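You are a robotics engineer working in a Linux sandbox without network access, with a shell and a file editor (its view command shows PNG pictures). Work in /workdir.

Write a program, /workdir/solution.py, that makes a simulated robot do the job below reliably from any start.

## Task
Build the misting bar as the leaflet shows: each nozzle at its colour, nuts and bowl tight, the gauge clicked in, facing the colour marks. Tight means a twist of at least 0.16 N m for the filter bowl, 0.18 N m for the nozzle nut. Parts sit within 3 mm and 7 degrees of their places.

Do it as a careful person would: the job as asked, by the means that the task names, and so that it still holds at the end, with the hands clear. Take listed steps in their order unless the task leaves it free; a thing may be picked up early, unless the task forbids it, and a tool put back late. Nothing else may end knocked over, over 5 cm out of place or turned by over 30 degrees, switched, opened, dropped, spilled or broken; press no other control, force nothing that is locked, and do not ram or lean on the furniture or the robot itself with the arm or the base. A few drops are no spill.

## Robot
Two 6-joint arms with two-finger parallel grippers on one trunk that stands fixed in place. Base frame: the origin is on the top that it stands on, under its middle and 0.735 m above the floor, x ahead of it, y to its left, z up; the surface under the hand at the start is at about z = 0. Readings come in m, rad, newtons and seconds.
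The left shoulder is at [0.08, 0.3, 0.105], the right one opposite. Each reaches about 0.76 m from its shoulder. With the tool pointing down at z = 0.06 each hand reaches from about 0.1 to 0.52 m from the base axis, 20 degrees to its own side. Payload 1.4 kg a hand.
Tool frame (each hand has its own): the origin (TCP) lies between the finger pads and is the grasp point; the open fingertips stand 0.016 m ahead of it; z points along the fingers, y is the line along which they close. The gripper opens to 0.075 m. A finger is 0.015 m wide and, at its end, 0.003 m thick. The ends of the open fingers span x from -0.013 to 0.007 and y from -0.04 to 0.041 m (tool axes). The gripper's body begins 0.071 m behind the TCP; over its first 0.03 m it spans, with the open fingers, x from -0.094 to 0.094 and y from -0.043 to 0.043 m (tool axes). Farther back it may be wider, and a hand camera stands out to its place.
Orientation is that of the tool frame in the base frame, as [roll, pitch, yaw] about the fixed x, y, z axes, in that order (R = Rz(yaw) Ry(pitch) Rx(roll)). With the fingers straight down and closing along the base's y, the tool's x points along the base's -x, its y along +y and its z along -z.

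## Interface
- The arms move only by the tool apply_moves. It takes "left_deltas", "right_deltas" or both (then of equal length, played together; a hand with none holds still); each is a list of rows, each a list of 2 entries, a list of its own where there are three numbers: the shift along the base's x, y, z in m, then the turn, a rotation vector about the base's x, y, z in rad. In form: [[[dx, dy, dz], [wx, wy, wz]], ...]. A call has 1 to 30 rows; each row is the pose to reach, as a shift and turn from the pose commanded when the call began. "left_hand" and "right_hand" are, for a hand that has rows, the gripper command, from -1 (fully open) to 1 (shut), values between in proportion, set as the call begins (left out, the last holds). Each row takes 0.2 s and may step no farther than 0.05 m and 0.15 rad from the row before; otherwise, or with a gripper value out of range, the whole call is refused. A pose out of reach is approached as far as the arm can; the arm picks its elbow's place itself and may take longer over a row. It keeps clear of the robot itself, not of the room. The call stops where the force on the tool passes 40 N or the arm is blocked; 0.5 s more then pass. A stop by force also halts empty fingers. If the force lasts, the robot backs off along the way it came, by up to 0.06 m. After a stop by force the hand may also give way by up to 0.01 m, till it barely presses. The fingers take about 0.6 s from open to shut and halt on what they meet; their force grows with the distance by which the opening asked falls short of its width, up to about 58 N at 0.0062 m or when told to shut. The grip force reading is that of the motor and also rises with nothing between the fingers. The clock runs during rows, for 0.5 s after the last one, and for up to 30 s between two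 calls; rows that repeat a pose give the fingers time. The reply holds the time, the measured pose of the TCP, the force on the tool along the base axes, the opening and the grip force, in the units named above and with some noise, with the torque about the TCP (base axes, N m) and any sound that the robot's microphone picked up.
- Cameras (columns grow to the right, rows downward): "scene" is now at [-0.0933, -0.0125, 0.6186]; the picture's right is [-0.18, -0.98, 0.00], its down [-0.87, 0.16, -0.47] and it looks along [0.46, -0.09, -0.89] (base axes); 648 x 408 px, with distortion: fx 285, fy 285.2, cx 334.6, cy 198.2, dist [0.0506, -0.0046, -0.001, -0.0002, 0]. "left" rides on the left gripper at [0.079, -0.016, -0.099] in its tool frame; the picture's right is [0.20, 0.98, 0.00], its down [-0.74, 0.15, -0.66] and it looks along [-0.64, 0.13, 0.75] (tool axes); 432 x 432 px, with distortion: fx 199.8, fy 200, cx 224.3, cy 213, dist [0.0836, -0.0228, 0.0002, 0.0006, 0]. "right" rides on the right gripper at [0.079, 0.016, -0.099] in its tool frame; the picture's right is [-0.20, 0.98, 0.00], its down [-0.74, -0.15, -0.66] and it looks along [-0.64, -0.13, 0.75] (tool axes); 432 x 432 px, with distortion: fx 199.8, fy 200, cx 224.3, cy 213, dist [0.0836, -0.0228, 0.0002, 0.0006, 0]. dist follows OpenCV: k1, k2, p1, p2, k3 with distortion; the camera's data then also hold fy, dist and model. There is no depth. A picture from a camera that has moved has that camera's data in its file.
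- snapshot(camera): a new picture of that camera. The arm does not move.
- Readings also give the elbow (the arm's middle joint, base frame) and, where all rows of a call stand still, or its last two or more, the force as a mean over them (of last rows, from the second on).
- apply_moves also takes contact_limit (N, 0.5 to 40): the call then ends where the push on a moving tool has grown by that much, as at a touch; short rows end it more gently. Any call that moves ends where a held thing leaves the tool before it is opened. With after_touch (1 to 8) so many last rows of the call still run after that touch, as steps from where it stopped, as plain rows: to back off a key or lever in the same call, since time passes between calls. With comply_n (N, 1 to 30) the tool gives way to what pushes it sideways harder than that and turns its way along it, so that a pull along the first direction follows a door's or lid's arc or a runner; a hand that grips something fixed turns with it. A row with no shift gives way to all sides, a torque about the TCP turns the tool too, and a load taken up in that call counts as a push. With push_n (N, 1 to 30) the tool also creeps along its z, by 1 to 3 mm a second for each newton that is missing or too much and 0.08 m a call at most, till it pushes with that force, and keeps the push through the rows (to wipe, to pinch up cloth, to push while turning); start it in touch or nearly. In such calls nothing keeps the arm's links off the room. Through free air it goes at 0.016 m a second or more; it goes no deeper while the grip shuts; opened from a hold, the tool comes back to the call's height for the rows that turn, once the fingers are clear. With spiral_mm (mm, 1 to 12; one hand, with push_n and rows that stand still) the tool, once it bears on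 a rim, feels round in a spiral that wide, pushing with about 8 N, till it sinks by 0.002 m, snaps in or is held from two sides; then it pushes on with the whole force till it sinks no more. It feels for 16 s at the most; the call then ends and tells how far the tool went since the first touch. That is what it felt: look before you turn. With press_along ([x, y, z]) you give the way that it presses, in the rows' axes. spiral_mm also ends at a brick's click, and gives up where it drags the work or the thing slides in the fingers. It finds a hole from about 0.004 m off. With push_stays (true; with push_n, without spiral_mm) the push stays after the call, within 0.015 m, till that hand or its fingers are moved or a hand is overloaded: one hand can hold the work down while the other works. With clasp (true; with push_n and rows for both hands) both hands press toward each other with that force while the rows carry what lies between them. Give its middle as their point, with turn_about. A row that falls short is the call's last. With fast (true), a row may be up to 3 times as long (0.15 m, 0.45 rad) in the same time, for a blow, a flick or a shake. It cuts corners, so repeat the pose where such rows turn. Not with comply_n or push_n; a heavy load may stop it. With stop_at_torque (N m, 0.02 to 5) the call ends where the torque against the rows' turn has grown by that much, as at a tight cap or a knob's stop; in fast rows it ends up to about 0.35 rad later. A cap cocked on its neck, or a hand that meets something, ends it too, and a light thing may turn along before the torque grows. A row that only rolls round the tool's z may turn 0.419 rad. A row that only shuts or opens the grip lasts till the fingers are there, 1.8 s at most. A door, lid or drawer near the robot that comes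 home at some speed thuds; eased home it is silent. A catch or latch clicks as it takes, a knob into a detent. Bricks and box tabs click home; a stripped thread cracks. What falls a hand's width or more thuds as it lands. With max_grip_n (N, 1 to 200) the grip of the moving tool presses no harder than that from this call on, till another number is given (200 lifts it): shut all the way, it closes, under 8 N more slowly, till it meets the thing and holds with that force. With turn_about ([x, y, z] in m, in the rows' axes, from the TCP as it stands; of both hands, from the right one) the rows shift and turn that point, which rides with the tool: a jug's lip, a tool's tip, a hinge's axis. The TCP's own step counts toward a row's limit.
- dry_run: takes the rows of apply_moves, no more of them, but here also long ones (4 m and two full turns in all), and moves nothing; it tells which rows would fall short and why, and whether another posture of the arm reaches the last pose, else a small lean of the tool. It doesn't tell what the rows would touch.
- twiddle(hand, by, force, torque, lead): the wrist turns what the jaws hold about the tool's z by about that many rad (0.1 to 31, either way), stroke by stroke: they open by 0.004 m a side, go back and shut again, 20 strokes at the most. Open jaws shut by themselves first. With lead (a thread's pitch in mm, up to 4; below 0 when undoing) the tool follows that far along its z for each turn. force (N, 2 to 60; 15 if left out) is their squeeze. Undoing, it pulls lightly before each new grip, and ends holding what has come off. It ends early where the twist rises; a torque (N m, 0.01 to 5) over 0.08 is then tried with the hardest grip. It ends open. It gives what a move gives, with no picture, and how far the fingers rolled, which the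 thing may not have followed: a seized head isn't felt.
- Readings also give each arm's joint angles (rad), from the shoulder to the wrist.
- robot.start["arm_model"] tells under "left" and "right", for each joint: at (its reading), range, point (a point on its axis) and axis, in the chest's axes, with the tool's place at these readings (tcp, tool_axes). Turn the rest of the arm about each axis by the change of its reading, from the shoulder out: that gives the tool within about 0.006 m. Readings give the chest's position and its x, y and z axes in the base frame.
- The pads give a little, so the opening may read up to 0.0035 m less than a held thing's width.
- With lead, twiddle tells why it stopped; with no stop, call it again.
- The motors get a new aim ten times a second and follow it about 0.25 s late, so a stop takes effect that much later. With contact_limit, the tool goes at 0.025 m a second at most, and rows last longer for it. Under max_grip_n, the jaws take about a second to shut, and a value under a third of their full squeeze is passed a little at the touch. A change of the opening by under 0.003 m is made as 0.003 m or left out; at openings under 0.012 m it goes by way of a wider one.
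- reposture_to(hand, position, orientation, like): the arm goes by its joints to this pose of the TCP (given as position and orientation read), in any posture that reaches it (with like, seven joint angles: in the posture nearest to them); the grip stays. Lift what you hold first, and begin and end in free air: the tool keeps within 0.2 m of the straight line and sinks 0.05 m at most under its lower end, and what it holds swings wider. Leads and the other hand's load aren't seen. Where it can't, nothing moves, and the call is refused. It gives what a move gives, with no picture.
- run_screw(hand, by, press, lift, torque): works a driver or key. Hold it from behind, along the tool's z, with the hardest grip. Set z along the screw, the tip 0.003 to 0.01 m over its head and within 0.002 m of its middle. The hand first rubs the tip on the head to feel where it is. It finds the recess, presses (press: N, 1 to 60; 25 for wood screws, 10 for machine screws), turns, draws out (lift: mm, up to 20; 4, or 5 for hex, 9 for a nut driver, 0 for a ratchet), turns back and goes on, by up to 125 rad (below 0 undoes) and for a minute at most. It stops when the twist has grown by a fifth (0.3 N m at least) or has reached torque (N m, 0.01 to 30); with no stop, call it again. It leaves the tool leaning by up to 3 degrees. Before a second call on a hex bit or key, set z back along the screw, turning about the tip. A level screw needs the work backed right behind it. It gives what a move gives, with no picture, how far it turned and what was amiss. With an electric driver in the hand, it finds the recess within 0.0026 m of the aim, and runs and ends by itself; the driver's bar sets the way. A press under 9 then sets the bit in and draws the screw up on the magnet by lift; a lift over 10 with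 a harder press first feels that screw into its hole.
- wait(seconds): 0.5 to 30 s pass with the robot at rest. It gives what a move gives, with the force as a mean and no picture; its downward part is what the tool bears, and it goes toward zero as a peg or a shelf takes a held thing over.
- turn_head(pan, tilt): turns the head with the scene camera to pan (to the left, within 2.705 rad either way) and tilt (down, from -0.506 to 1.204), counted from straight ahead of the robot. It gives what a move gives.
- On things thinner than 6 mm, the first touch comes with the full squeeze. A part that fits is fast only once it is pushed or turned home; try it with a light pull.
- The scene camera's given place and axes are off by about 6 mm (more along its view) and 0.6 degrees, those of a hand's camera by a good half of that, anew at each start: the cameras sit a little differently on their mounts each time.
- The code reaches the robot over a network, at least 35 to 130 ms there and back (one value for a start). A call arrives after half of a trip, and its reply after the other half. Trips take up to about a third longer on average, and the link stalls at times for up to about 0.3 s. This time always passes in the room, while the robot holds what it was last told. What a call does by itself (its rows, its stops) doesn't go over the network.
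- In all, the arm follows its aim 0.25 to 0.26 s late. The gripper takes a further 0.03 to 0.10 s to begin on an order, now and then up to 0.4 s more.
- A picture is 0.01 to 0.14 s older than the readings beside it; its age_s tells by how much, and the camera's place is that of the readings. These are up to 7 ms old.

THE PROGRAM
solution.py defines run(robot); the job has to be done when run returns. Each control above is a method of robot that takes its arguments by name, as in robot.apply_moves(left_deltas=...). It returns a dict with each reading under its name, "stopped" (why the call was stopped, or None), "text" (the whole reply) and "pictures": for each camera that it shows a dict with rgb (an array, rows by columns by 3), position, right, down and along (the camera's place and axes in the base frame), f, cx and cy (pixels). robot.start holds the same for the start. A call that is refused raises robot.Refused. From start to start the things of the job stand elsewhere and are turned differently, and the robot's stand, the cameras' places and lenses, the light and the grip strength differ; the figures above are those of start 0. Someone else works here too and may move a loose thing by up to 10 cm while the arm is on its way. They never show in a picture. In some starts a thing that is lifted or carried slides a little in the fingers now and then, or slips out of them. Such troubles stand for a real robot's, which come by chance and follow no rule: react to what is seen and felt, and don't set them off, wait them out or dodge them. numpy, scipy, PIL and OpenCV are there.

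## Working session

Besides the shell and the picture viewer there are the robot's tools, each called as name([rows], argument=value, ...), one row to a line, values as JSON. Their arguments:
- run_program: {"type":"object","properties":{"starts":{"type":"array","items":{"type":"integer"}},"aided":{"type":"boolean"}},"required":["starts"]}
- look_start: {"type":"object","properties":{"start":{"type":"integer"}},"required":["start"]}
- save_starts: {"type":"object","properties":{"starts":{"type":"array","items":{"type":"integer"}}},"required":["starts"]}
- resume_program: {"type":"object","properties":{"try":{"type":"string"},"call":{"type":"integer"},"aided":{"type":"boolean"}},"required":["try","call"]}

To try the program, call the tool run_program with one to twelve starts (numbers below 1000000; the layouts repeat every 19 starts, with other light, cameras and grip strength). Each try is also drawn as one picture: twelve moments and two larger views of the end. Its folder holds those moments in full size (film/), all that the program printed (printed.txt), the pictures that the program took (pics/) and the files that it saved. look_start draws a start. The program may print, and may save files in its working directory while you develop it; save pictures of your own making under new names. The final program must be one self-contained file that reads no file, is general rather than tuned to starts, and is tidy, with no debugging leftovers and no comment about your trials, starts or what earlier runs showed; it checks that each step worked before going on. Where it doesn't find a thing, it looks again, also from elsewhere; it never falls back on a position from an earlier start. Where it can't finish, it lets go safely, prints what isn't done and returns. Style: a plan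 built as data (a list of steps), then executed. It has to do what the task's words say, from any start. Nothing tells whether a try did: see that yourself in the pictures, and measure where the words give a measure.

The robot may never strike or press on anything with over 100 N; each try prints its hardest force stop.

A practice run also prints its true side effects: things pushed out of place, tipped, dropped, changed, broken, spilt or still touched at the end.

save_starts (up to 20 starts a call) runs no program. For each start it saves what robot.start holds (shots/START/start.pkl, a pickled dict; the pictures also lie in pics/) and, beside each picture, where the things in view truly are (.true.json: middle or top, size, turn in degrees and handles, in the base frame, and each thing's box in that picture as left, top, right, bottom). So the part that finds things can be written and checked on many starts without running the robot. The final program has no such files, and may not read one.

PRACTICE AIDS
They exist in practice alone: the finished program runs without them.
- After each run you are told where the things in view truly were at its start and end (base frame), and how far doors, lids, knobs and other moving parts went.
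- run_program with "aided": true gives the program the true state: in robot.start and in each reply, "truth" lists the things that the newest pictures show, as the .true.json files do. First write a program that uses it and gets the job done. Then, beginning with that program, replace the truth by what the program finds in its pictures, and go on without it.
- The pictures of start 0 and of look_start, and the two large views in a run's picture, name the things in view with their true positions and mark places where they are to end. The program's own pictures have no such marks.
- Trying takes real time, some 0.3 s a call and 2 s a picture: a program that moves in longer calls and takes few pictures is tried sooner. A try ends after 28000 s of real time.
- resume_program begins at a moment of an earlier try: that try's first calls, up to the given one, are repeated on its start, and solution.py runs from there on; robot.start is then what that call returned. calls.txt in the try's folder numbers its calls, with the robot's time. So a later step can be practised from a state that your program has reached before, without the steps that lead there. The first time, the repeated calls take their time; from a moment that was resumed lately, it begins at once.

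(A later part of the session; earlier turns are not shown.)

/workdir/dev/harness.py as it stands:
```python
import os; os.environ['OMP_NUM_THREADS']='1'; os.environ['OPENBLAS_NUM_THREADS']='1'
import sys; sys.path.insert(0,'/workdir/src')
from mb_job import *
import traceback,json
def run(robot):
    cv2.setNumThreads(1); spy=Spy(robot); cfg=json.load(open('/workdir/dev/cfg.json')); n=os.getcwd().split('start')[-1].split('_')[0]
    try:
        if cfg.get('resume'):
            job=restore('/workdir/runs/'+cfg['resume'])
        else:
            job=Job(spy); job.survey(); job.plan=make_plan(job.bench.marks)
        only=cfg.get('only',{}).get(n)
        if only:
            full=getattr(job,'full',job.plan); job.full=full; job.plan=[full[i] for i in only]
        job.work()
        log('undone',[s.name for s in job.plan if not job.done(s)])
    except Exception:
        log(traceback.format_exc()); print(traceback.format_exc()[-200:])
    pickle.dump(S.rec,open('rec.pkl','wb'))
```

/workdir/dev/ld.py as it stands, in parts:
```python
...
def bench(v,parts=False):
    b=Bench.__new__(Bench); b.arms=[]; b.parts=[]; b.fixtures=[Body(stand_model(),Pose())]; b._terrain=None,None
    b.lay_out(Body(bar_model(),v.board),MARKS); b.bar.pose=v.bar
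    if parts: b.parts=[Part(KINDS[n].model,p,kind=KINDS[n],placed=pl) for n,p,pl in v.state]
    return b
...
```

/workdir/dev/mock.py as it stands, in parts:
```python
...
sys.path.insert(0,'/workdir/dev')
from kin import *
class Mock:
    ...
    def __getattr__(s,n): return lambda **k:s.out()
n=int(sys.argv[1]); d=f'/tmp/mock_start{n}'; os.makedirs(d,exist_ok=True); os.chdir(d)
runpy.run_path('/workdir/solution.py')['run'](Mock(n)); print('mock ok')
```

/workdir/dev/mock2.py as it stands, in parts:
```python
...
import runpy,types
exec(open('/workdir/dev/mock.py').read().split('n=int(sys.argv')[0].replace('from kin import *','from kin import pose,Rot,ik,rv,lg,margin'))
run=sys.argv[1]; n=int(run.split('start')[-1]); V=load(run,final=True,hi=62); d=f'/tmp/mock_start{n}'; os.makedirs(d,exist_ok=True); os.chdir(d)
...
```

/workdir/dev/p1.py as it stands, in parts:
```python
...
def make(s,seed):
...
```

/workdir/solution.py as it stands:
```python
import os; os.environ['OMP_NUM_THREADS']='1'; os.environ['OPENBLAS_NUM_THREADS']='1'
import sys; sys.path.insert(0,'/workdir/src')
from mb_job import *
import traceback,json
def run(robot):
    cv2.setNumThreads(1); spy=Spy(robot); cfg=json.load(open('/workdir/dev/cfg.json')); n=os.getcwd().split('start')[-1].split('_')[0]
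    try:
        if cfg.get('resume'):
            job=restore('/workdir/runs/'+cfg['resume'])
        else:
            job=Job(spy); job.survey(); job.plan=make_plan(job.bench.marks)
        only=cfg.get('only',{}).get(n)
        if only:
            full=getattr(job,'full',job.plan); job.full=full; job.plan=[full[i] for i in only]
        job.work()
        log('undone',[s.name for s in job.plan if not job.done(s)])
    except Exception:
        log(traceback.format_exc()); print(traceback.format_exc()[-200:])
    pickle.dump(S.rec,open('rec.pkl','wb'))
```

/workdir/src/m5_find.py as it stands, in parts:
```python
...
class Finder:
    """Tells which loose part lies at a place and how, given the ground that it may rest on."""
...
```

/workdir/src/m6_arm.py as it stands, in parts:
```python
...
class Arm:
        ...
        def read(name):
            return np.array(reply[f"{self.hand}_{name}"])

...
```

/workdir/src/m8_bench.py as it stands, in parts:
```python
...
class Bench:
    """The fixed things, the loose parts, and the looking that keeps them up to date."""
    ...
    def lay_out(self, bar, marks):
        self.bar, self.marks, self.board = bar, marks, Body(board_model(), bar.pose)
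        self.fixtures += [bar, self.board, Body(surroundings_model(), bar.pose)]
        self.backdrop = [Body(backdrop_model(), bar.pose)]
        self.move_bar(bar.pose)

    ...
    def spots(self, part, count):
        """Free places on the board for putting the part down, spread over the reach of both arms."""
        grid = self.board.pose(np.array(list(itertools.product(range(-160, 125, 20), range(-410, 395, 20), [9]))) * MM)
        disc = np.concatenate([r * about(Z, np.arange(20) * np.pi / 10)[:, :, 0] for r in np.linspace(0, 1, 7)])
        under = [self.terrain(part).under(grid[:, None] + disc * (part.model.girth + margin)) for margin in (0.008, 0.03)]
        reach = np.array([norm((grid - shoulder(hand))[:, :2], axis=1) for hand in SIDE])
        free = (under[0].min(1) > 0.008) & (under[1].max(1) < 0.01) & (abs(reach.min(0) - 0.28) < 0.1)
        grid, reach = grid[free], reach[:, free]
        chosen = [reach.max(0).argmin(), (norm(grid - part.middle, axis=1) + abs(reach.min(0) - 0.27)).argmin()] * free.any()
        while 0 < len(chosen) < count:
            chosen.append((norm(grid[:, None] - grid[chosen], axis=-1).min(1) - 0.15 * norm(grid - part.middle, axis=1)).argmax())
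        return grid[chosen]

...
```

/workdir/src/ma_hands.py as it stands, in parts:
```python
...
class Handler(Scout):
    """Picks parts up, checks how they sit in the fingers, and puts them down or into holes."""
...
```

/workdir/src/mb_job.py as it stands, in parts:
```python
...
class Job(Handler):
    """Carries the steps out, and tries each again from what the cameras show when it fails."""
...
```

```bash
cd /workdir && python3 - <<'E'
def sub(f,a,b,n=1):
    s=open(f).read(); assert a in s,(f,a); open(f,'w').write(s.replace(a,b,n))
sub('src/m8_bench.py','''        chosen = [reach.max(0).argmin(), (norm(grid - part.middle, axis=1) + abs(reach.min(0) - 0.27)).argmin()] * free.any()
        while 0 < len(chosen) < count:
''','''        if not len(grid):
            return grid
        chosen = [reach.max(0).argmin(), (norm(grid - part.middle, axis=1) + abs(reach.min(0) - 0.27)).argmin()]
        while len(chosen) < count:
''')
E
cat > dev/ed.py <<'E'
def sub(f,a,b,n=1):
    import glob
    f=glob.glob(f'/workdir/src/{f}*.py')[0]; s=open(f).read(); assert a in s,(f,a); open(f,'w').write(s.replace(a,b,n))
E
(python3 dev/p1.py 0,1,2,3,4,5,6,7,8,9 0 & python3 dev/p1.py 10,11,12,13,14,15,16,17,18 0; wait)
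```

```text
10 scr:L15 bow:L-60[2.9]>s>L20/L155t15 str:R15 str:R10 str:R20 str:R15 red:? yel:R-90[6.4]>l>R-55 gre:R10 blu:R10 nut:R10/R205t0 nut:R10/R205t5 nut:R10/R205t5 nut:R10/R205t5 gau:L-50[6.4]>h>L10>h>L25 7s
0 scr:L15 bow:L100[4.3]>l>R-50>s>L15/L205t5 str:L15 str:L20 str:R20 str:R45 red:R15 yel:R100[5.6]>l>L-55 gre:R10 blu:R10 nut:R15/R175t10 nut:R10/R205t5 nut:R10/R205t5 nut:R10/R205t5 gau:L15 7s
1 scr:L15 bow:L15/L205t5 str:R20 str:R10 str:L35 str:L45 red:R100[5.6]>l>L-55 yel:R10 gre:? blu:R-5 nut:R10/R205t5 nut:R10/R205t5 nut:R10/R205t5 nut:?/R205t5 gau:L-50[4.6]>h>L15 3s
11 scr:L20 bow:R-50[2.7]>s>L20/L155t15 str:R15 str:R15 str:R15 str:R20 red:R15 yel:R10 gre:R5 blu:R10 nut:R10/R205t0 nut:R10/R205t5 nut:R10/R205t5 nut:R15/R205t5 gau:FAIL 5s
2 scr:L15 bow:L60[2.8]>s>L10/L205t0 str:R15 str:R-50[2.8] str:L30 str:R15 red:R10 yel:R-10 gre:R-85[5.9]>l>R-55 blu:R10 nut:R10/R205t0 nut:R5/R205t5 nut:R5/R205t5 nut:R5/R205t5 gau:L95[7.0]>l>L55>h>L10 4s
12 scr:L15 bow:L70[3.1]>s>L15/L205t5 str:L15 str:L30 str:L30 str:L35 red:R15 yel:R15 gre:R10 blu:R10 nut:R15/R175t10 nut:R10/R205t5 nut:R10/R205t5 nut:R10/R205t5 gau:FAIL 5s
13 scr:L15 bow:L15/L205t0 str:L15 str:L10 str:L15 str:? red:R100[5.6]>l>L-55 yel:L10 gre:L20 blu:L15 nut:L10/L205t0 nut:L25/L205t5 nut:R20/L205t5 nut:R15/L205t5 gau:L-90[6.4]>l>L-50>h>L5 5s
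3 scr:L10 bow:L65[2.8]>s>L10/L205t0 str:L10 str:L15 str:L20 str:L25 red:FAIL yel:R15 gre:? blu:L-60[7.9]>l>R-55 nut:R15/L205t0 nut:R10/L205t5 nut:R10/R205t5 nut:R10/R205t5 gau:L-50[4.1]>h>L5 7s
4 scr:R40 bow:L-60[2.8]>s>L10/L205t0 str:L30 str:R20 str:L20 str:L30 red:R20 yel:R15 gre:R15 blu:R10 nut:R20/L205t5 nut:R15/R205t5 nut:R10/R205t5 nut:R10/R205t5 gau:L-50[4.4]>h>L10 4s
14 scr:L15 bow:L-45[2.7]>s>L15/L205t5 str:L15 str:L20 str:L30 str:L-40[2.9] red:R15 yel:R15 gre:? blu:R-90[5.7]>l>R-55 nut:R15/R175t10 nut:R15/R205t5 nut:R15/R205t5 nut:R10/R205t5 gau:L95[7.3]>l>L50>h>L10 6s
5 scr:L15 bow:L75[3.6]>s>L15/L205t5 str:L20 str:R15 str:L35 str:R15 red:? yel:R10 gre:? blu:R-5 nut:R10/R205t5 nut:R10/R205t5 nut:R10/R205t5 nut:R5/R205t5 gau:L-55[5.1]>h>L15 3s
15 scr:R-50[3.1] bow:L60[2.6]>s>L15/L205t0 str:L15 str:L15 str:? str:? red:R15 yel:R15 gre:? blu:R10 nut:R20/L205t5 nut:R15/R205t5 nut:R15/R205t5 nut:R10/R205t5 gau:L100[7.3]>l>L50>h>L10 4s
6 scr:L10 bow:L-65[3.1]>s>L10/L205t0 str:L5 str:L5 str:L10 str:? red:L10 yel:L10 gre:L20 blu:L10 nut:L10/L205t0 nut:L10/L205t5 nut:R25/L205t5 nut:R15/L205t5 gau:L-85[6.3]>l>L-50>h>L5 4s
16 scr:L15 bow:L70[3.2]>s>L15/L205t5 str:R15 str:R10 str:R25 str:R35 red:R15 yel:R10 gre:R10 blu:R10 nut:R10/R205t5 nut:R10/R205t5 nut:R10/R205t5 nut:R40[2.5]>s>R10/R205t5 gau:L-55[5.3]>h>L15 5s
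7 scr:L20 bow:L20/L155t15 str:R15 str:R15 str:R10 str:R30 red:R10 yel:R10 gre:R10 blu:R10 nut:R10/R205t0 nut:R10/R205t5 nut:R15/R205t5 nut:R5/R205t5 gau:L95[8.2]>l>R55>h>L25 5s
17 scr:R-50[3.0] bow:L70[3.0]>s>L20/L155t15 str:R15 str:R30 str:R35 str:R30 red:? yel:R5 gre:R5 blu:R10 nut:R10/R205t0 nut:R10/R205t5 nut:R10/R205t5 nut:R10/R205t5 gau:L-45[5.6]>h>L10>h>L25 3s
18 scr:L20 bow:L20/L155t15 str:R15 str:L35 str:R35 str:R20 red:R10 yel:R10 gre:R10 blu:R10 nut:R10/R205t0 nut:R10/R205t5 nut:R10/R205t5 nut:R10/R205t5 gau:L90[7.6]>l>R55>h>L25 3s
8 scr:L15 bow:L-50[2.6]>s>L15/L205t5 str:L15 str:L25 str:L0[3.7]>h>R25 str:L-35[4.2]>h>R25 red:R15 yel:R15 gre:R10 blu:R10 nut:R15/R175t10 nut:R10/R205t5 nut:R10/R205t5 nut:R10/R205t5 gau:L-90[6.7]>l>L-45>h>L10 5s
9 scr:L20 bow:L20/L155t15 str:R15 str:R10 str:R20 str:R15 red:R15 yel:R10 gre:R100[6.5]>l>R-55 blu:R10 nut:R10/R205t0 nut:R15/R205t5 nut:R10/R205t5 nut:R10/R205t5 gau:L95[8.0]>l>R55>h>L25 4s
```

```bash
cd /workdir
cat > dev/mock3.py <<'E'
# kinematic crash test with true layout and vision stubbed
import sys; sys.path.insert(0,'/workdir/dev'); from p1 import *
exec(open('/workdir/dev/mock.py').read().split('n=int(sys.argv')[0].replace('from kin import *','from kin import pose,Rot,ik,rv,lg,margin'))
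import mb_job as J, ma_hands as H, m8_bench as B
n=int(sys.argv[1]); d=f'/tmp/mock_start{n}'; os.makedirs(d,exist_ok=True); os.chdir(d)
json.dump({'only':{str(n):list(map(int,sys.argv[2].split(',')))}} if len(sys.argv)>2 else {},open('/tmp/cfg.json','w'))
def survey(s):
    b,_=make(n,0); s.bench.lay_out(b.bar,MARKS); s.bench.parts=b.parts; s.bench.floor=0
J.Job.survey=survey
of=H.fit_body
def fb(body,*a,**k): p=body.pose; f=of(body,*a,**k); body.pose=p; f.quality=.9; return f
H.fit_body=B.fit_body=fb; import m5_find; m5_find.fit_body=fb
B.judge=lambda *a:(1,1,1); B.Bench.discover=lambda *a:[]
def fu(s,part,*a): part.sure=2; return 2
B.Finder.follow_up=fu; B.Bench.calibrate=lambda *a,**k:None
og=Arm.grip; op=H.Handler.pick
def pick(s,arm,part,tool,width,*a,**k): arm.want=width; return op(s,arm,part,tool,width,*a,**k)
H.Handler.pick=pick; Arm.grip=lambda s,w,*a,**k:og(s,max(w,getattr(s,'want',0)),*a,**k)
Arm.LAG=Arm.LAG*1e-3; Arm.PLAY=Arm.PLAY*0
src=open('/workdir/solution.py').read().replace('/workdir/dev/cfg.json','/tmp/cfg.json'); g={}; exec(src,g); g['run'](Mock(n)); print('mock ok')
E
time python3 dev/mock3.py 0 0,1,5,9,13,14,7; grep -c . /tmp/mock_start0/log.txt; grep "===\|---\|!!!\|undone\|stroke [lr]" /tmp/mock_start0/log.txt | cut -c1-170; tail -12 /tmp/mock_start0/log.txt | cut -c1-170
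```

```text
mock ok
312
[0 0s c1] ===== screen in the filter head
[0 0s c1] --- leg left tilt 15 style 1 total 0.2 [ 0.84 -0.16  2.22  0.8   1.59  0.05] goal
[24 0s c4] ===== bowl screwed over the screen
[24 0s c6] --- leg left tilt 100 style 1 total 4.3 [-0.01  0.26  1.82  0.92  1.6   0.25] (array([270.6,  27.3,  34.2]), False)
[41 0s c8] --- leg right tilt -50 style 2 total 2.6 [ 0.99 -0.06  2.38  0.05  1.53 -0.05] (array([256., -78.,   9.]), False)
[60 0s c9] --- leg left tilt 15 style 2 total 0.2 [1.1  0.54 1.4  0.91 1.58 0.05] goal
[85 0s c12] stroke left 205 tilt 0
[163 0s c15] ===== strainer in the blue port
[163 0s c15] --- leg right tilt 20 style 1 total 0.5 [1.3  0.88 0.87 1.02 1.66 0.24] goal
[186 0s c17] ===== blue nozzle on its strainer
[186 0s c17] --- leg right tilt 10 style 1 total 0.2 [-0.01 -0.14  2.29  0.81  1.57 -0.01] goal
[208 0s c19] ===== nut screwed over the blue nozzle
[208 0s c19] --- leg right tilt 10 style 1 total 0.4 [0.14 0.15 2.02 0.78 1.59 0.14] goal
[234 0s c22] stroke right 205 tilt 0
[312 0s c25] ===== gauge clicked in, facing the marks
[312 0s c25] --- leg left tilt 15 style 1 total 0.4 [ 0.12  0.46  1.45  0.97  1.46 -0.44] goal
[352 0s c28] ===== yellow nozzle on its strainer
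[352 0s c29] --- leg right tilt 100 style 2 total 5.5 [-0.05 -0.29  2.44  0.95  1.58  0.54] (array([249.2,  -5.6,  18.8]), False)
[370 0s c31] --- leg left tilt -55 style 2 total 3.2 [ 1.22 -0.03  2.39  0.13  2.03  0.54] goal
[394 0s c34] undone []
[382 0s c32]    sight 0.90 484 [0. 0. 0.] [0. 0. 0.]
[382 0s c32]   over [-0.  0.  0.] turn 0.0
[385 0s c32] held 0.90 [0. 0. 0.] [0. 0. 0.] yellow nozzle [376.  -64.  102.6] tip 1
[385 0s c32]    sight 0.90 535 [0. 0. 0.] [0. 0. 0.]
[385 0s c32]   line up [ 0. -0.] 4.0 tip 0.5
[387 0s c32]   tap 0 sunk 4.7 [-0.1  0.3 -4.7] bearing -0.0
[388 0s c33] held 0.90 [ 0.  0. -0.] [-0.  0.  0.] yellow nozzle [376.  -63.9  93.9] tip 1
[388 0s c33]    sight 0.90 583 [0. 0. 0.] [0. 0. 0.]
[394 0s c33]    sight 0.90 388 [0. 0. 0.] [0. 0. 0.]
[394 0s c34]    sight 0.90 402 [0. 0. 0.] [0. 0. 0.]
[394 0s c34] inspect 0.90 [0. 0. 0.] yellow nozzle [376.  -64.   94.9] tip 0
[394 0s c34] undone []
real	0m35.255s
user	0m33.541s
sys	0m0.553s
```

```bash
cd /workdir && echo '{"only":{"0":[14,5,9,13],"7":[0,1,2,6],"1":[14,2,6],"4":[0,1],"6":[2,6,10],"2":[2,3,4,5,8]}}' > dev/cfg.json
```

```text
(no output)
```

run_program(starts=[0,7,1,4,6,2], aided=true)

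```text
start 0: the program ran to its end; ended at 1374 s after 663 calls; force stops 0; side effects: mb nut3 is still touched; picture: runs/012_start0/film.png
truly, at the start (base frame, m): filter screen middle [0.222, 0.119, 0.036], turned -11.0 degrees; thimble strainer middle [0.307, 0.239, 0.02], turned -88.0 degrees; red mist nozzle middle [0.292, -0.364, 0.025], turned 70.0 degrees; thimble strainer middle [0.202, 0.2, 0.02], turned 98.0 degrees; yellow mist nozzle middle [0.206, -0.284, 0.016], turned -66.0 degrees; thimble strainer middle [0.168, 0.202, 0.011], turned -76.0 degrees; green mist nozzle middle [0.304, -0.406, 0.025], turned 21.0 degrees; thimble strainer middle [0.193, 0.314, 0.02], turned -158.0 degrees; blue mist nozzle middle [0.279, -0.302, 0.025], turned -166.0 degrees; filter bowl middle [0.397, 0.304, 0.033], turned 38.0 degrees; pressure gauge middle [0.465, 0.25, 0.047], turned -65.0 degrees; nozzle nut middle [0.352, -0.257, 0.02], turned 88.0 degrees; nozzle nut middle [0.344, -0.374, 0.02], turned -100.0 degrees; nozzle nut middle [0.401, -0.298, 0.02], turned 70.0 degrees; nozzle nut middle [0.497, -0.32, 0.02], turned 89.0 degrees; yellow t-shirt middle [0.337, -0.561, 0.031], its own corners (two of the hem, then the upper outer ends) [[0.348, -0.593, 0.009], [0.355, -0.567, 0.001], [0.423, -0.503, 0.001], [0.237, -0.588, 0.002]], the middle of its top edge [0.32, -0.517, 0.002], 21% lying open
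truly, at the end (base frame, m): filter screen middle [0.222, 0.119, 0.036], turned -11.0 degrees; red mist nozzle middle [0.292, -0.364, 0.025], turned 70.0 degrees; thimble strainer middle [0.202, 0.2, 0.02], turned 98.0 degrees; yellow mist nozzle middle [0.205, -0.284, 0.017], turned -65.0 degrees; thimble strainer middle [0.168, 0.202, 0.011], turned -76.0 degrees; green mist nozzle middle [0.304, -0.406, 0.025], turned 21.0 degrees; thimble strainer middle [0.193, 0.314, 0.02], turned -158.0 degrees; blue mist nozzle middle [0.368, -0.178, 0.095], turned -160.0 degrees; filter bowl middle [0.397, 0.304, 0.033], turned 38.0 degrees; pressure gauge middle [0.373, 0.05, 0.095], turned -93.0 degrees; nozzle nut middle [0.367, -0.178, 0.079], turned -113.0 degrees; nozzle nut middle [0.344, -0.374, 0.02], turned -101.0 degrees; nozzle nut middle [0.236, -0.001, 0.02], turned 99.0 degrees; nozzle nut middle [0.368, -0.18, 0.143], turned 97.0 degrees; misting bar middle [0.366, -0.018, 0.044], turned -91.0 degrees; misting bar work board middle [0.355, -0.02, 0.015], turned -90.0 degrees
nut screwed over the blue nozzle: the bar has moved
nut screwed over the blue nozzle: the nut is not in its place
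nut screwed over the blue nozzle: the nut does not go in
nut screwed over the blue nozzle: the fingers missed the nut
nut screwed over the blue nozzle: the nut does not go in

start 7: the program ran to its end; ended at 746 s after 318 calls; force stops 0; side effects: none; picture: runs/012_start7/film.png
truly, at the start (base frame, m): filter screen middle [0.34, 0.188, 0.036], turned -79.0 degrees; thimble strainer middle [0.275, 0.115, 0.02], turned 136.0 degrees; red mist nozzle middle [0.245, -0.445, 0.033], turned -90.0 degrees; thimble strainer middle [0.242, 0.068, 0.02], turned 136.0 degrees; yellow mist nozzle middle [0.28, -0.341, 0.025], turned 93.0 degrees; thimble strainer middle [0.167, 0.055, 0.011], turned 176.0 degrees; green mist nozzle middle [0.293, -0.49, 0.025], turned 32.0 degrees; thimble strainer middle [0.205, 0.232, 0.02], turned 75.0 degrees; blue mist nozzle middle [0.275, -0.407, 0.025], turned -75.0 degrees; filter bowl middle [0.395, 0.24, 0.039], turned -90.0 degrees; pressure gauge middle [0.501, 0.187, 0.019], turned -71.0 degrees; nozzle nut middle [0.37, -0.364, 0.02], turned 87.0 degrees; nozzle nut middle [0.312, -0.537, 0.02], turned -167.0 degrees; nozzle nut middle [0.462, -0.415, 0.02], turned -172.0 degrees; nozzle nut middle [0.465, -0.527, 0.02], turned 20.0 degrees; yellow t-shirt middle [0.337, -0.661, 0.031], its own corners (two of the hem, then the upper outer ends) [[0.348, -0.693, 0.009], [0.355, -0.667, 0.001], [0.423, -0.603, 0.001], [0.237, -0.688, 0.002]], the middle of its top edge [0.32, -0.617, 0.002], 21% lying open
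truly, at the end (base frame, m): filter screen middle [0.373, 0.021, 0.095], turned -83.0 degrees; thimble strainer middle [0.275, 0.115, 0.02], turned 136.0 degrees; red mist nozzle middle [0.245, -0.445, 0.033], turned -90.0 degrees; thimble strainer middle [0.242, 0.068, 0.02], turned 136.0 degrees; yellow mist nozzle middle [0.28, -0.341, 0.025], turned 93.0 degrees; thimble strainer middle [0.167, 0.055, 0.011], turned 176.0 degrees; green mist nozzle middle [0.293, -0.49, 0.025], turned 32.0 degrees; thimble strainer middle [0.205, 0.232, 0.02], turned 75.0 degrees; blue mist nozzle middle [0.275, -0.407, 0.025], turned -75.0 degrees; filter bowl middle [0.374, 0.021, 0.099], turned -99.0 degrees; pressure gauge middle [0.501, 0.187, 0.019], turned -71.0 degrees; nozzle nut middle [0.37, -0.364, 0.02], turned 87.0 degrees; nozzle nut middle [0.312, -0.537, 0.02], turned -167.0 degrees; nozzle nut middle [0.462, -0.415, 0.02], turned -172.0 degrees; nozzle nut middle [0.465, -0.527, 0.02], turned 20.0 degrees; misting bar middle [0.369, -0.115, 0.044], turned -90.0 degrees
the left arm cannot get out of the way
the left arm cannot get out of the way
bowl screwed over the screen: the bowl is not in its place
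the left arm cannot get out of the way
the left arm cannot get out of the way
the left arm cannot get out of the way
the left arm was stopped: out of reach
 67, in call
           ~~~~~~~~~~~~^^
Refused: it found no way there; nothing moved

start 1: the program ran to its end; ended at 991 s after 540 calls; force stops 0; side effects: mb gauge is still touched; picture: runs/012_start1/film.png
truly, at the start (base frame, m): filter screen middle [0.313, 0.251, 0.036], turned 96.0 degrees; thimble strainer middle [0.27, 0.273, 0.02], turned -15.0 degrees; red mist nozzle middle [0.286, -0.403, 0.016], turned -123.0 degrees; thimble strainer middle [0.184, 0.129, 0.011], turned 55.0 degrees; yellow mist nozzle middle [0.288, -0.314, 0.025], turned -131.0 degrees; thimble strainer middle [0.298, 0.128, 0.02], turned 104.0 degrees; thimble strainer middle [0.32, 0.293, 0.02], turned 34.0 degrees; blue mist nozzle middle [0.223, -0.349, 0.025], turned -18.0 degrees; filter bowl middle [0.395, 0.29, 0.039], turned -90.0 degrees; pressure gauge middle [0.501, 0.236, 0.019], turned -90.0 degrees; nozzle nut middle [0.314, -0.36, 0.02], turned 100.0 degrees; nozzle nut middle [0.367, -0.432, 0.02], turned -166.0 degrees; nozzle nut middle [0.399, -0.365, 0.02], turned 73.0 degrees; misting bar middle [0.37, -0.066, 0.044], turned -90.0 degrees; misting bar work board middle [0.355, -0.07, 0.015], turned -90.0 degrees; yellow t-shirt middle [0.337, -0.611, 0.031], its own corners (two of the hem, then the upper outer ends) [[0.348, -0.643, 0.009], [0.355, -0.617, 0.001], [0.423, -0.553, 0.001], [0.237, -0.638, 0.002]], the middle of its top edge [0.32, -0.567, 0.002], 21% lying open
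truly, at the end (base frame, m): filter screen middle [0.313, 0.251, 0.036], turned 96.0 degrees; thimble strainer middle [0.27, 0.273, 0.02], turned -15.0 degrees; red mist nozzle middle [0.286, -0.403, 0.017], turned -124.0 degrees; thimble strainer middle [0.184, 0.129, 0.011], turned 55.0 degrees; yellow mist nozzle middle [0.288, -0.314, 0.025], turned -131.0 degrees; thimble strainer middle [0.298, 0.128, 0.02], turned 104.0 degrees; green mist nozzle middle [0.271, -0.484, 0.025], turned 87.0 degrees; thimble strainer middle [0.32, 0.293, 0.02], turned 34.0 degrees; blue mist nozzle middle [0.223, -0.349, 0.025], turned -18.0 degrees; filter bowl middle [0.395, 0.29, 0.039], turned -90.0 degrees; pressure gauge middle [0.464, 0.206, 0.065], turned -7.0 degrees; nozzle nut middle [0.314, -0.36, 0.02], turned 100.0 degrees; nozzle nut middle [0.367, -0.432, 0.02], turned -166.0 degrees; nozzle nut middle [0.399, -0.365, 0.02], turned 73.0 degrees; nozzle nut middle [0.529, -0.426, 0.016], turned -61.0 degrees; misting bar middle [0.37, -0.066, 0.044], turned -90.0 degrees
gauge clicked in, facing the marks: the gauge cannot be put there as it is held
gauge clicked in, facing the marks: the gauge cannot be put there as it is held
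gauge clicked in, facing the marks: the gauge cannot be put there as it is held
gauge clicked in, facing the marks: the gauge does not go in
gauge clicked in, facing the marks: the gauge does not go in

start 4: the program ran to its end; ended at 171 s after 61 calls; force stops 0; side effects: none; picture: runs/012_start4/film.png
truly, at the start (base frame, m): filter screen middle [0.143, 0.239, 0.027], turned 130.0 degrees; thimble strainer middle [0.311, 0.385, 0.02], turned 35.0 degrees; red mist nozzle middle [0.289, -0.278, 0.025], turned -117.0 degrees; thimble strainer middle [0.206, 0.153, 0.02], turned -180.0 degrees; yellow mist nozzle middle [0.217, -0.198, 0.025], turned -176.0 degrees; thimble strainer middle [0.295, 0.157, 0.02], turned 131.0 degrees; green mist nozzle middle [0.336, -0.374, 0.025], turned 175.0 degrees; thimble strainer middle [0.297, 0.242, 0.02], turned -90.0 degrees; blue mist nozzle middle [0.297, -0.225, 0.025], turned -125.0 degrees; filter bowl middle [0.386, 0.395, 0.033], turned -32.0 degrees; pressure gauge middle [0.455, 0.348, 0.019], turned -78.0 degrees; nozzle nut middle [0.355, -0.235, 0.02], turned -90.0 degrees; nozzle nut middle [0.355, -0.31, 0.02], turned -90.0 degrees; nozzle nut middle [0.498, -0.223, 0.02], turned -36.0 degrees; nozzle nut middle [0.497, -0.343, 0.02], turned -19.0 degrees; yellow t-shirt middle [0.337, -0.511, 0.031], its own corners (two of the hem, then the upper outer ends) [[0.348, -0.543, 0.009], [0.355, -0.517, 0.001], [0.423, -0.453, 0.001], [0.237, -0.538, 0.002]], the middle of its top edge [0.32, -0.467, 0.002], 21% lying open
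truly, at the end (base frame, m): filter screen middle [0.143, 0.239, 0.027], turned 130.0 degrees; thimble strainer middle [0.311, 0.385, 0.02], turned 35.0 degrees; red mist nozzle middle [0.289, -0.278, 0.025], turned -117.0 degrees; yellow mist nozzle middle [0.217, -0.198, 0.025], turned -176.0 degrees; thimble strainer middle [0.297, 0.242, 0.02], turned -90.0 degrees; blue mist nozzle middle [0.297, -0.225, 0.025], turned -125.0 degrees; filter bowl middle [0.386, 0.395, 0.033], turned -32.0 degrees; pressure gauge middle [0.455, 0.348, 0.019], turned -78.0 degrees; nozzle nut middle [0.498, -0.223, 0.02], turned -36.0 degrees; misting bar work board middle [0.355, 0.03, 0.015], turned -90.0 degrees; misting bar middle [0.37, 0.034, 0.044], turned -90.0 degrees
screen in the filter head: no clear way for the right arm
screen in the filter head: the right arm was stopped: out of reach
screen in the filter head: the left arm cannot get out of the way
screen in the filter head: the left arm cannot get out of the way
screen in the filter head: the left arm cannot get out of the way

start 6: the program ran to its end; ended at 614 s after 269 calls; force stops 0; side effects: none; picture: runs/012_start6/film.png
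truly, at the start (base frame, m): filter screen middle [0.01, 0.543, 0.027], turned 74.0 degrees; red mist nozzle middle [0.246, -0.075, 0.025], turned 59.0 degrees; thimble strainer middle [0.158, 0.565, 0.02], turned -123.0 degrees; yellow mist nozzle middle [0.217, 0.003, 0.025], turned -55.0 degrees; thimble strainer middle [0.146, 0.45, 0.02], turned -101.0 degrees; green mist nozzle middle [0.244, -0.168, 0.025], turned -48.0 degrees; thimble strainer middle [0.103, 0.44, 0.011], turned 2.0 degrees; blue mist nozzle middle [0.195, -0.045, 0.033], turned -90.0 degrees; filter bowl middle [0.266, 0.55, 0.033], turned 0.0 degrees; pressure gauge middle [0.366, 0.515, 0.019], turned 62.0 degrees; nozzle nut middle [0.305, -0.035, 0.02], turned -90.0 degrees; nozzle nut middle [0.287, -0.168, 0.02], turned -83.0 degrees; nozzle nut middle [0.362, -0.001, 0.02], turned -95.0 degrees; nozzle nut middle [0.403, -0.14, 0.02], turned -169.0 degrees; misting bar middle [0.32, 0.234, 0.044], turned -90.0 degrees; yellow t-shirt middle [0.287, -0.311, 0.031], its own corners (two of the hem, then the upper outer ends) [[0.298, -0.343, 0.009], [0.305, -0.317, 0.001], [0.373, -0.253, 0.001], [0.187, -0.338, 0.002]], the middle of its top edge [0.27, -0.267, 0.002], 21% lying open
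truly, at the end (base frame, m): filter screen middle [0.01, 0.543, 0.027], turned 74.0 degrees; red mist nozzle middle [0.324, 0.242, 0.095], turned 60.0 degrees; thimble strainer middle [0.158, 0.565, 0.02], turned -123.0 degrees; yellow mist nozzle middle [0.217, 0.003, 0.025], turned -55.0 degrees; thimble strainer middle [0.146, 0.45, 0.02], turned -101.0 degrees; green mist nozzle middle [0.244, -0.168, 0.025], turned -48.0 degrees; thimble strainer middle [0.103, 0.44, 0.011], turned 2.0 degrees; blue mist nozzle middle [0.195, -0.045, 0.033], turned -90.0 degrees; pressure gauge middle [0.365, 0.515, 0.019], turned 62.0 degrees; nozzle nut middle [0.305, -0.035, 0.02], turned -90.0 degrees; nozzle nut middle [0.287, -0.168, 0.02], turned -83.0 degrees; nozzle nut middle [0.325, 0.242, 0.079], turned 68.0 degrees; nozzle nut middle [0.403, -0.14, 0.02], turned -169.0 degrees; misting bar middle [0.32, 0.234, 0.044], turned -90.0 degrees; misting bar work board middle [0.305, 0.23, 0.015], turned -90.0 degrees; misting bar leaflet middle [0.589, 0.299, 0.133], turned -92.0 degrees

start 2: the program ran to its end; ended at 504 s after 258 calls; force stops 0; side effects: none; picture: runs/012_start2/film.png
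truly, at the start (base frame, m): filter screen middle [0.27, 0.231, 0.036], turned -172.0 degrees; thimble strainer middle [0.23, 0.091, 0.02], turned 48.0 degrees; red mist nozzle middle [0.236, -0.391, 0.025], turned -113.0 degrees; thimble strainer middle [0.156, 0.15, 0.02], turned -165.0 degrees; yellow mist nozzle middle [0.222, -0.31, 0.025], turned -59.0 degrees; thimble strainer middle [0.131, 0.053, 0.007], turned -3.0 degrees; green mist nozzle middle [0.187, -0.494, 0.016], turned 144.0 degrees; thimble strainer middle [0.345, 0.169, 0.02], turned 61.0 degrees; blue mist nozzle middle [0.195, -0.345, 0.033], turned -90.0 degrees; filter bowl middle [0.274, 0.314, 0.033], turned 167.0 degrees; pressure gauge middle [0.441, 0.238, 0.019], turned -103.0 degrees; nozzle nut middle [0.283, -0.307, 0.02], turned -118.0 degrees; nozzle nut middle [0.258, -0.473, 0.02], turned 169.0 degrees; nozzle nut middle [0.355, -0.356, 0.02], turned -14.0 degrees; nozzle nut middle [0.342, -0.411, 0.02], turned 28.0 degrees; yellow t-shirt middle [0.287, -0.611, 0.031], its own corners (two of the hem, then the upper outer ends) [[0.298, -0.643, 0.009], [0.305, -0.617, 0.001], [0.373, -0.553, 0.001], [0.187, -0.638, 0.002]], the middle of its top edge [0.27, -0.567, 0.002], 21% lying open
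truly, at the end (base frame, m): filter screen middle [0.27, 0.231, 0.036], turned -172.0 degrees; thimble strainer middle [0.324, -0.114, 0.074], turned 51.0 degrees; red mist nozzle middle [0.236, -0.391, 0.025], turned -113.0 degrees; thimble strainer middle [0.325, -0.171, 0.074], turned -139.0 degrees; yellow mist nozzle middle [0.222, -0.31, 0.025], turned -59.0 degrees; thimble strainer middle [0.325, -0.226, 0.074], turned 15.0 degrees; green mist nozzle middle [0.167, 0.01, 0.016], turned 1.0 degrees; thimble strainer middle [0.325, -0.059, 0.074], turned 37.0 degrees; blue mist nozzle middle [0.195, -0.345, 0.033], turned -90.0 degrees; filter bowl middle [0.261, 0.272, 0.033], turned -109.0 degrees; pressure gauge middle [0.441, 0.238, 0.019], turned -103.0 degrees; nozzle nut middle [0.283, -0.307, 0.02], turned -118.0 degrees; nozzle nut middle [0.258, -0.473, 0.02], turned 169.0 degrees; nozzle nut middle [0.355, -0.356, 0.02], turned -14.0 degrees; nozzle nut middle [0.342, -0.411, 0.02], turned 28.0 degrees; misting bar middle [0.32, -0.066, 0.044], turned -90.0 degrees
strainer in the red port: the strainer is not where it was
strainer in the blue port: the fingers missed the strainer
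the strainer is hard to see between the fingers
green nozzle on its strainer: no clear way for the left arm
green nozzle on its strainer: no clear way for the left arm
green nozzle on its strainer: no clear way for the left arm
green nozzle on its strainer: no clear way for the left arm
green nozzle on its strainer: no clear way for the left arm
```

```bash
cd /workdir; ls; wc -l src/*
```

```text
dev
mont.py
old
pics
runs
shots
solution.py
src
start0
      0 src/__pycache__
     69 src/devtrace.py
    144 src/m1_geometry.py
    356 src/m2_vision.py
    141 src/m3_models.py
     77 src/m4_rig.py
    294 src/m5_find.py
    189 src/m6_arm.py
    246 src/m7_plan.py
    247 src/m8_bench.py
    209 src/m9_scout.py
    323 src/ma_hands.py
    140 src/mb_job.py
   2435 total
```

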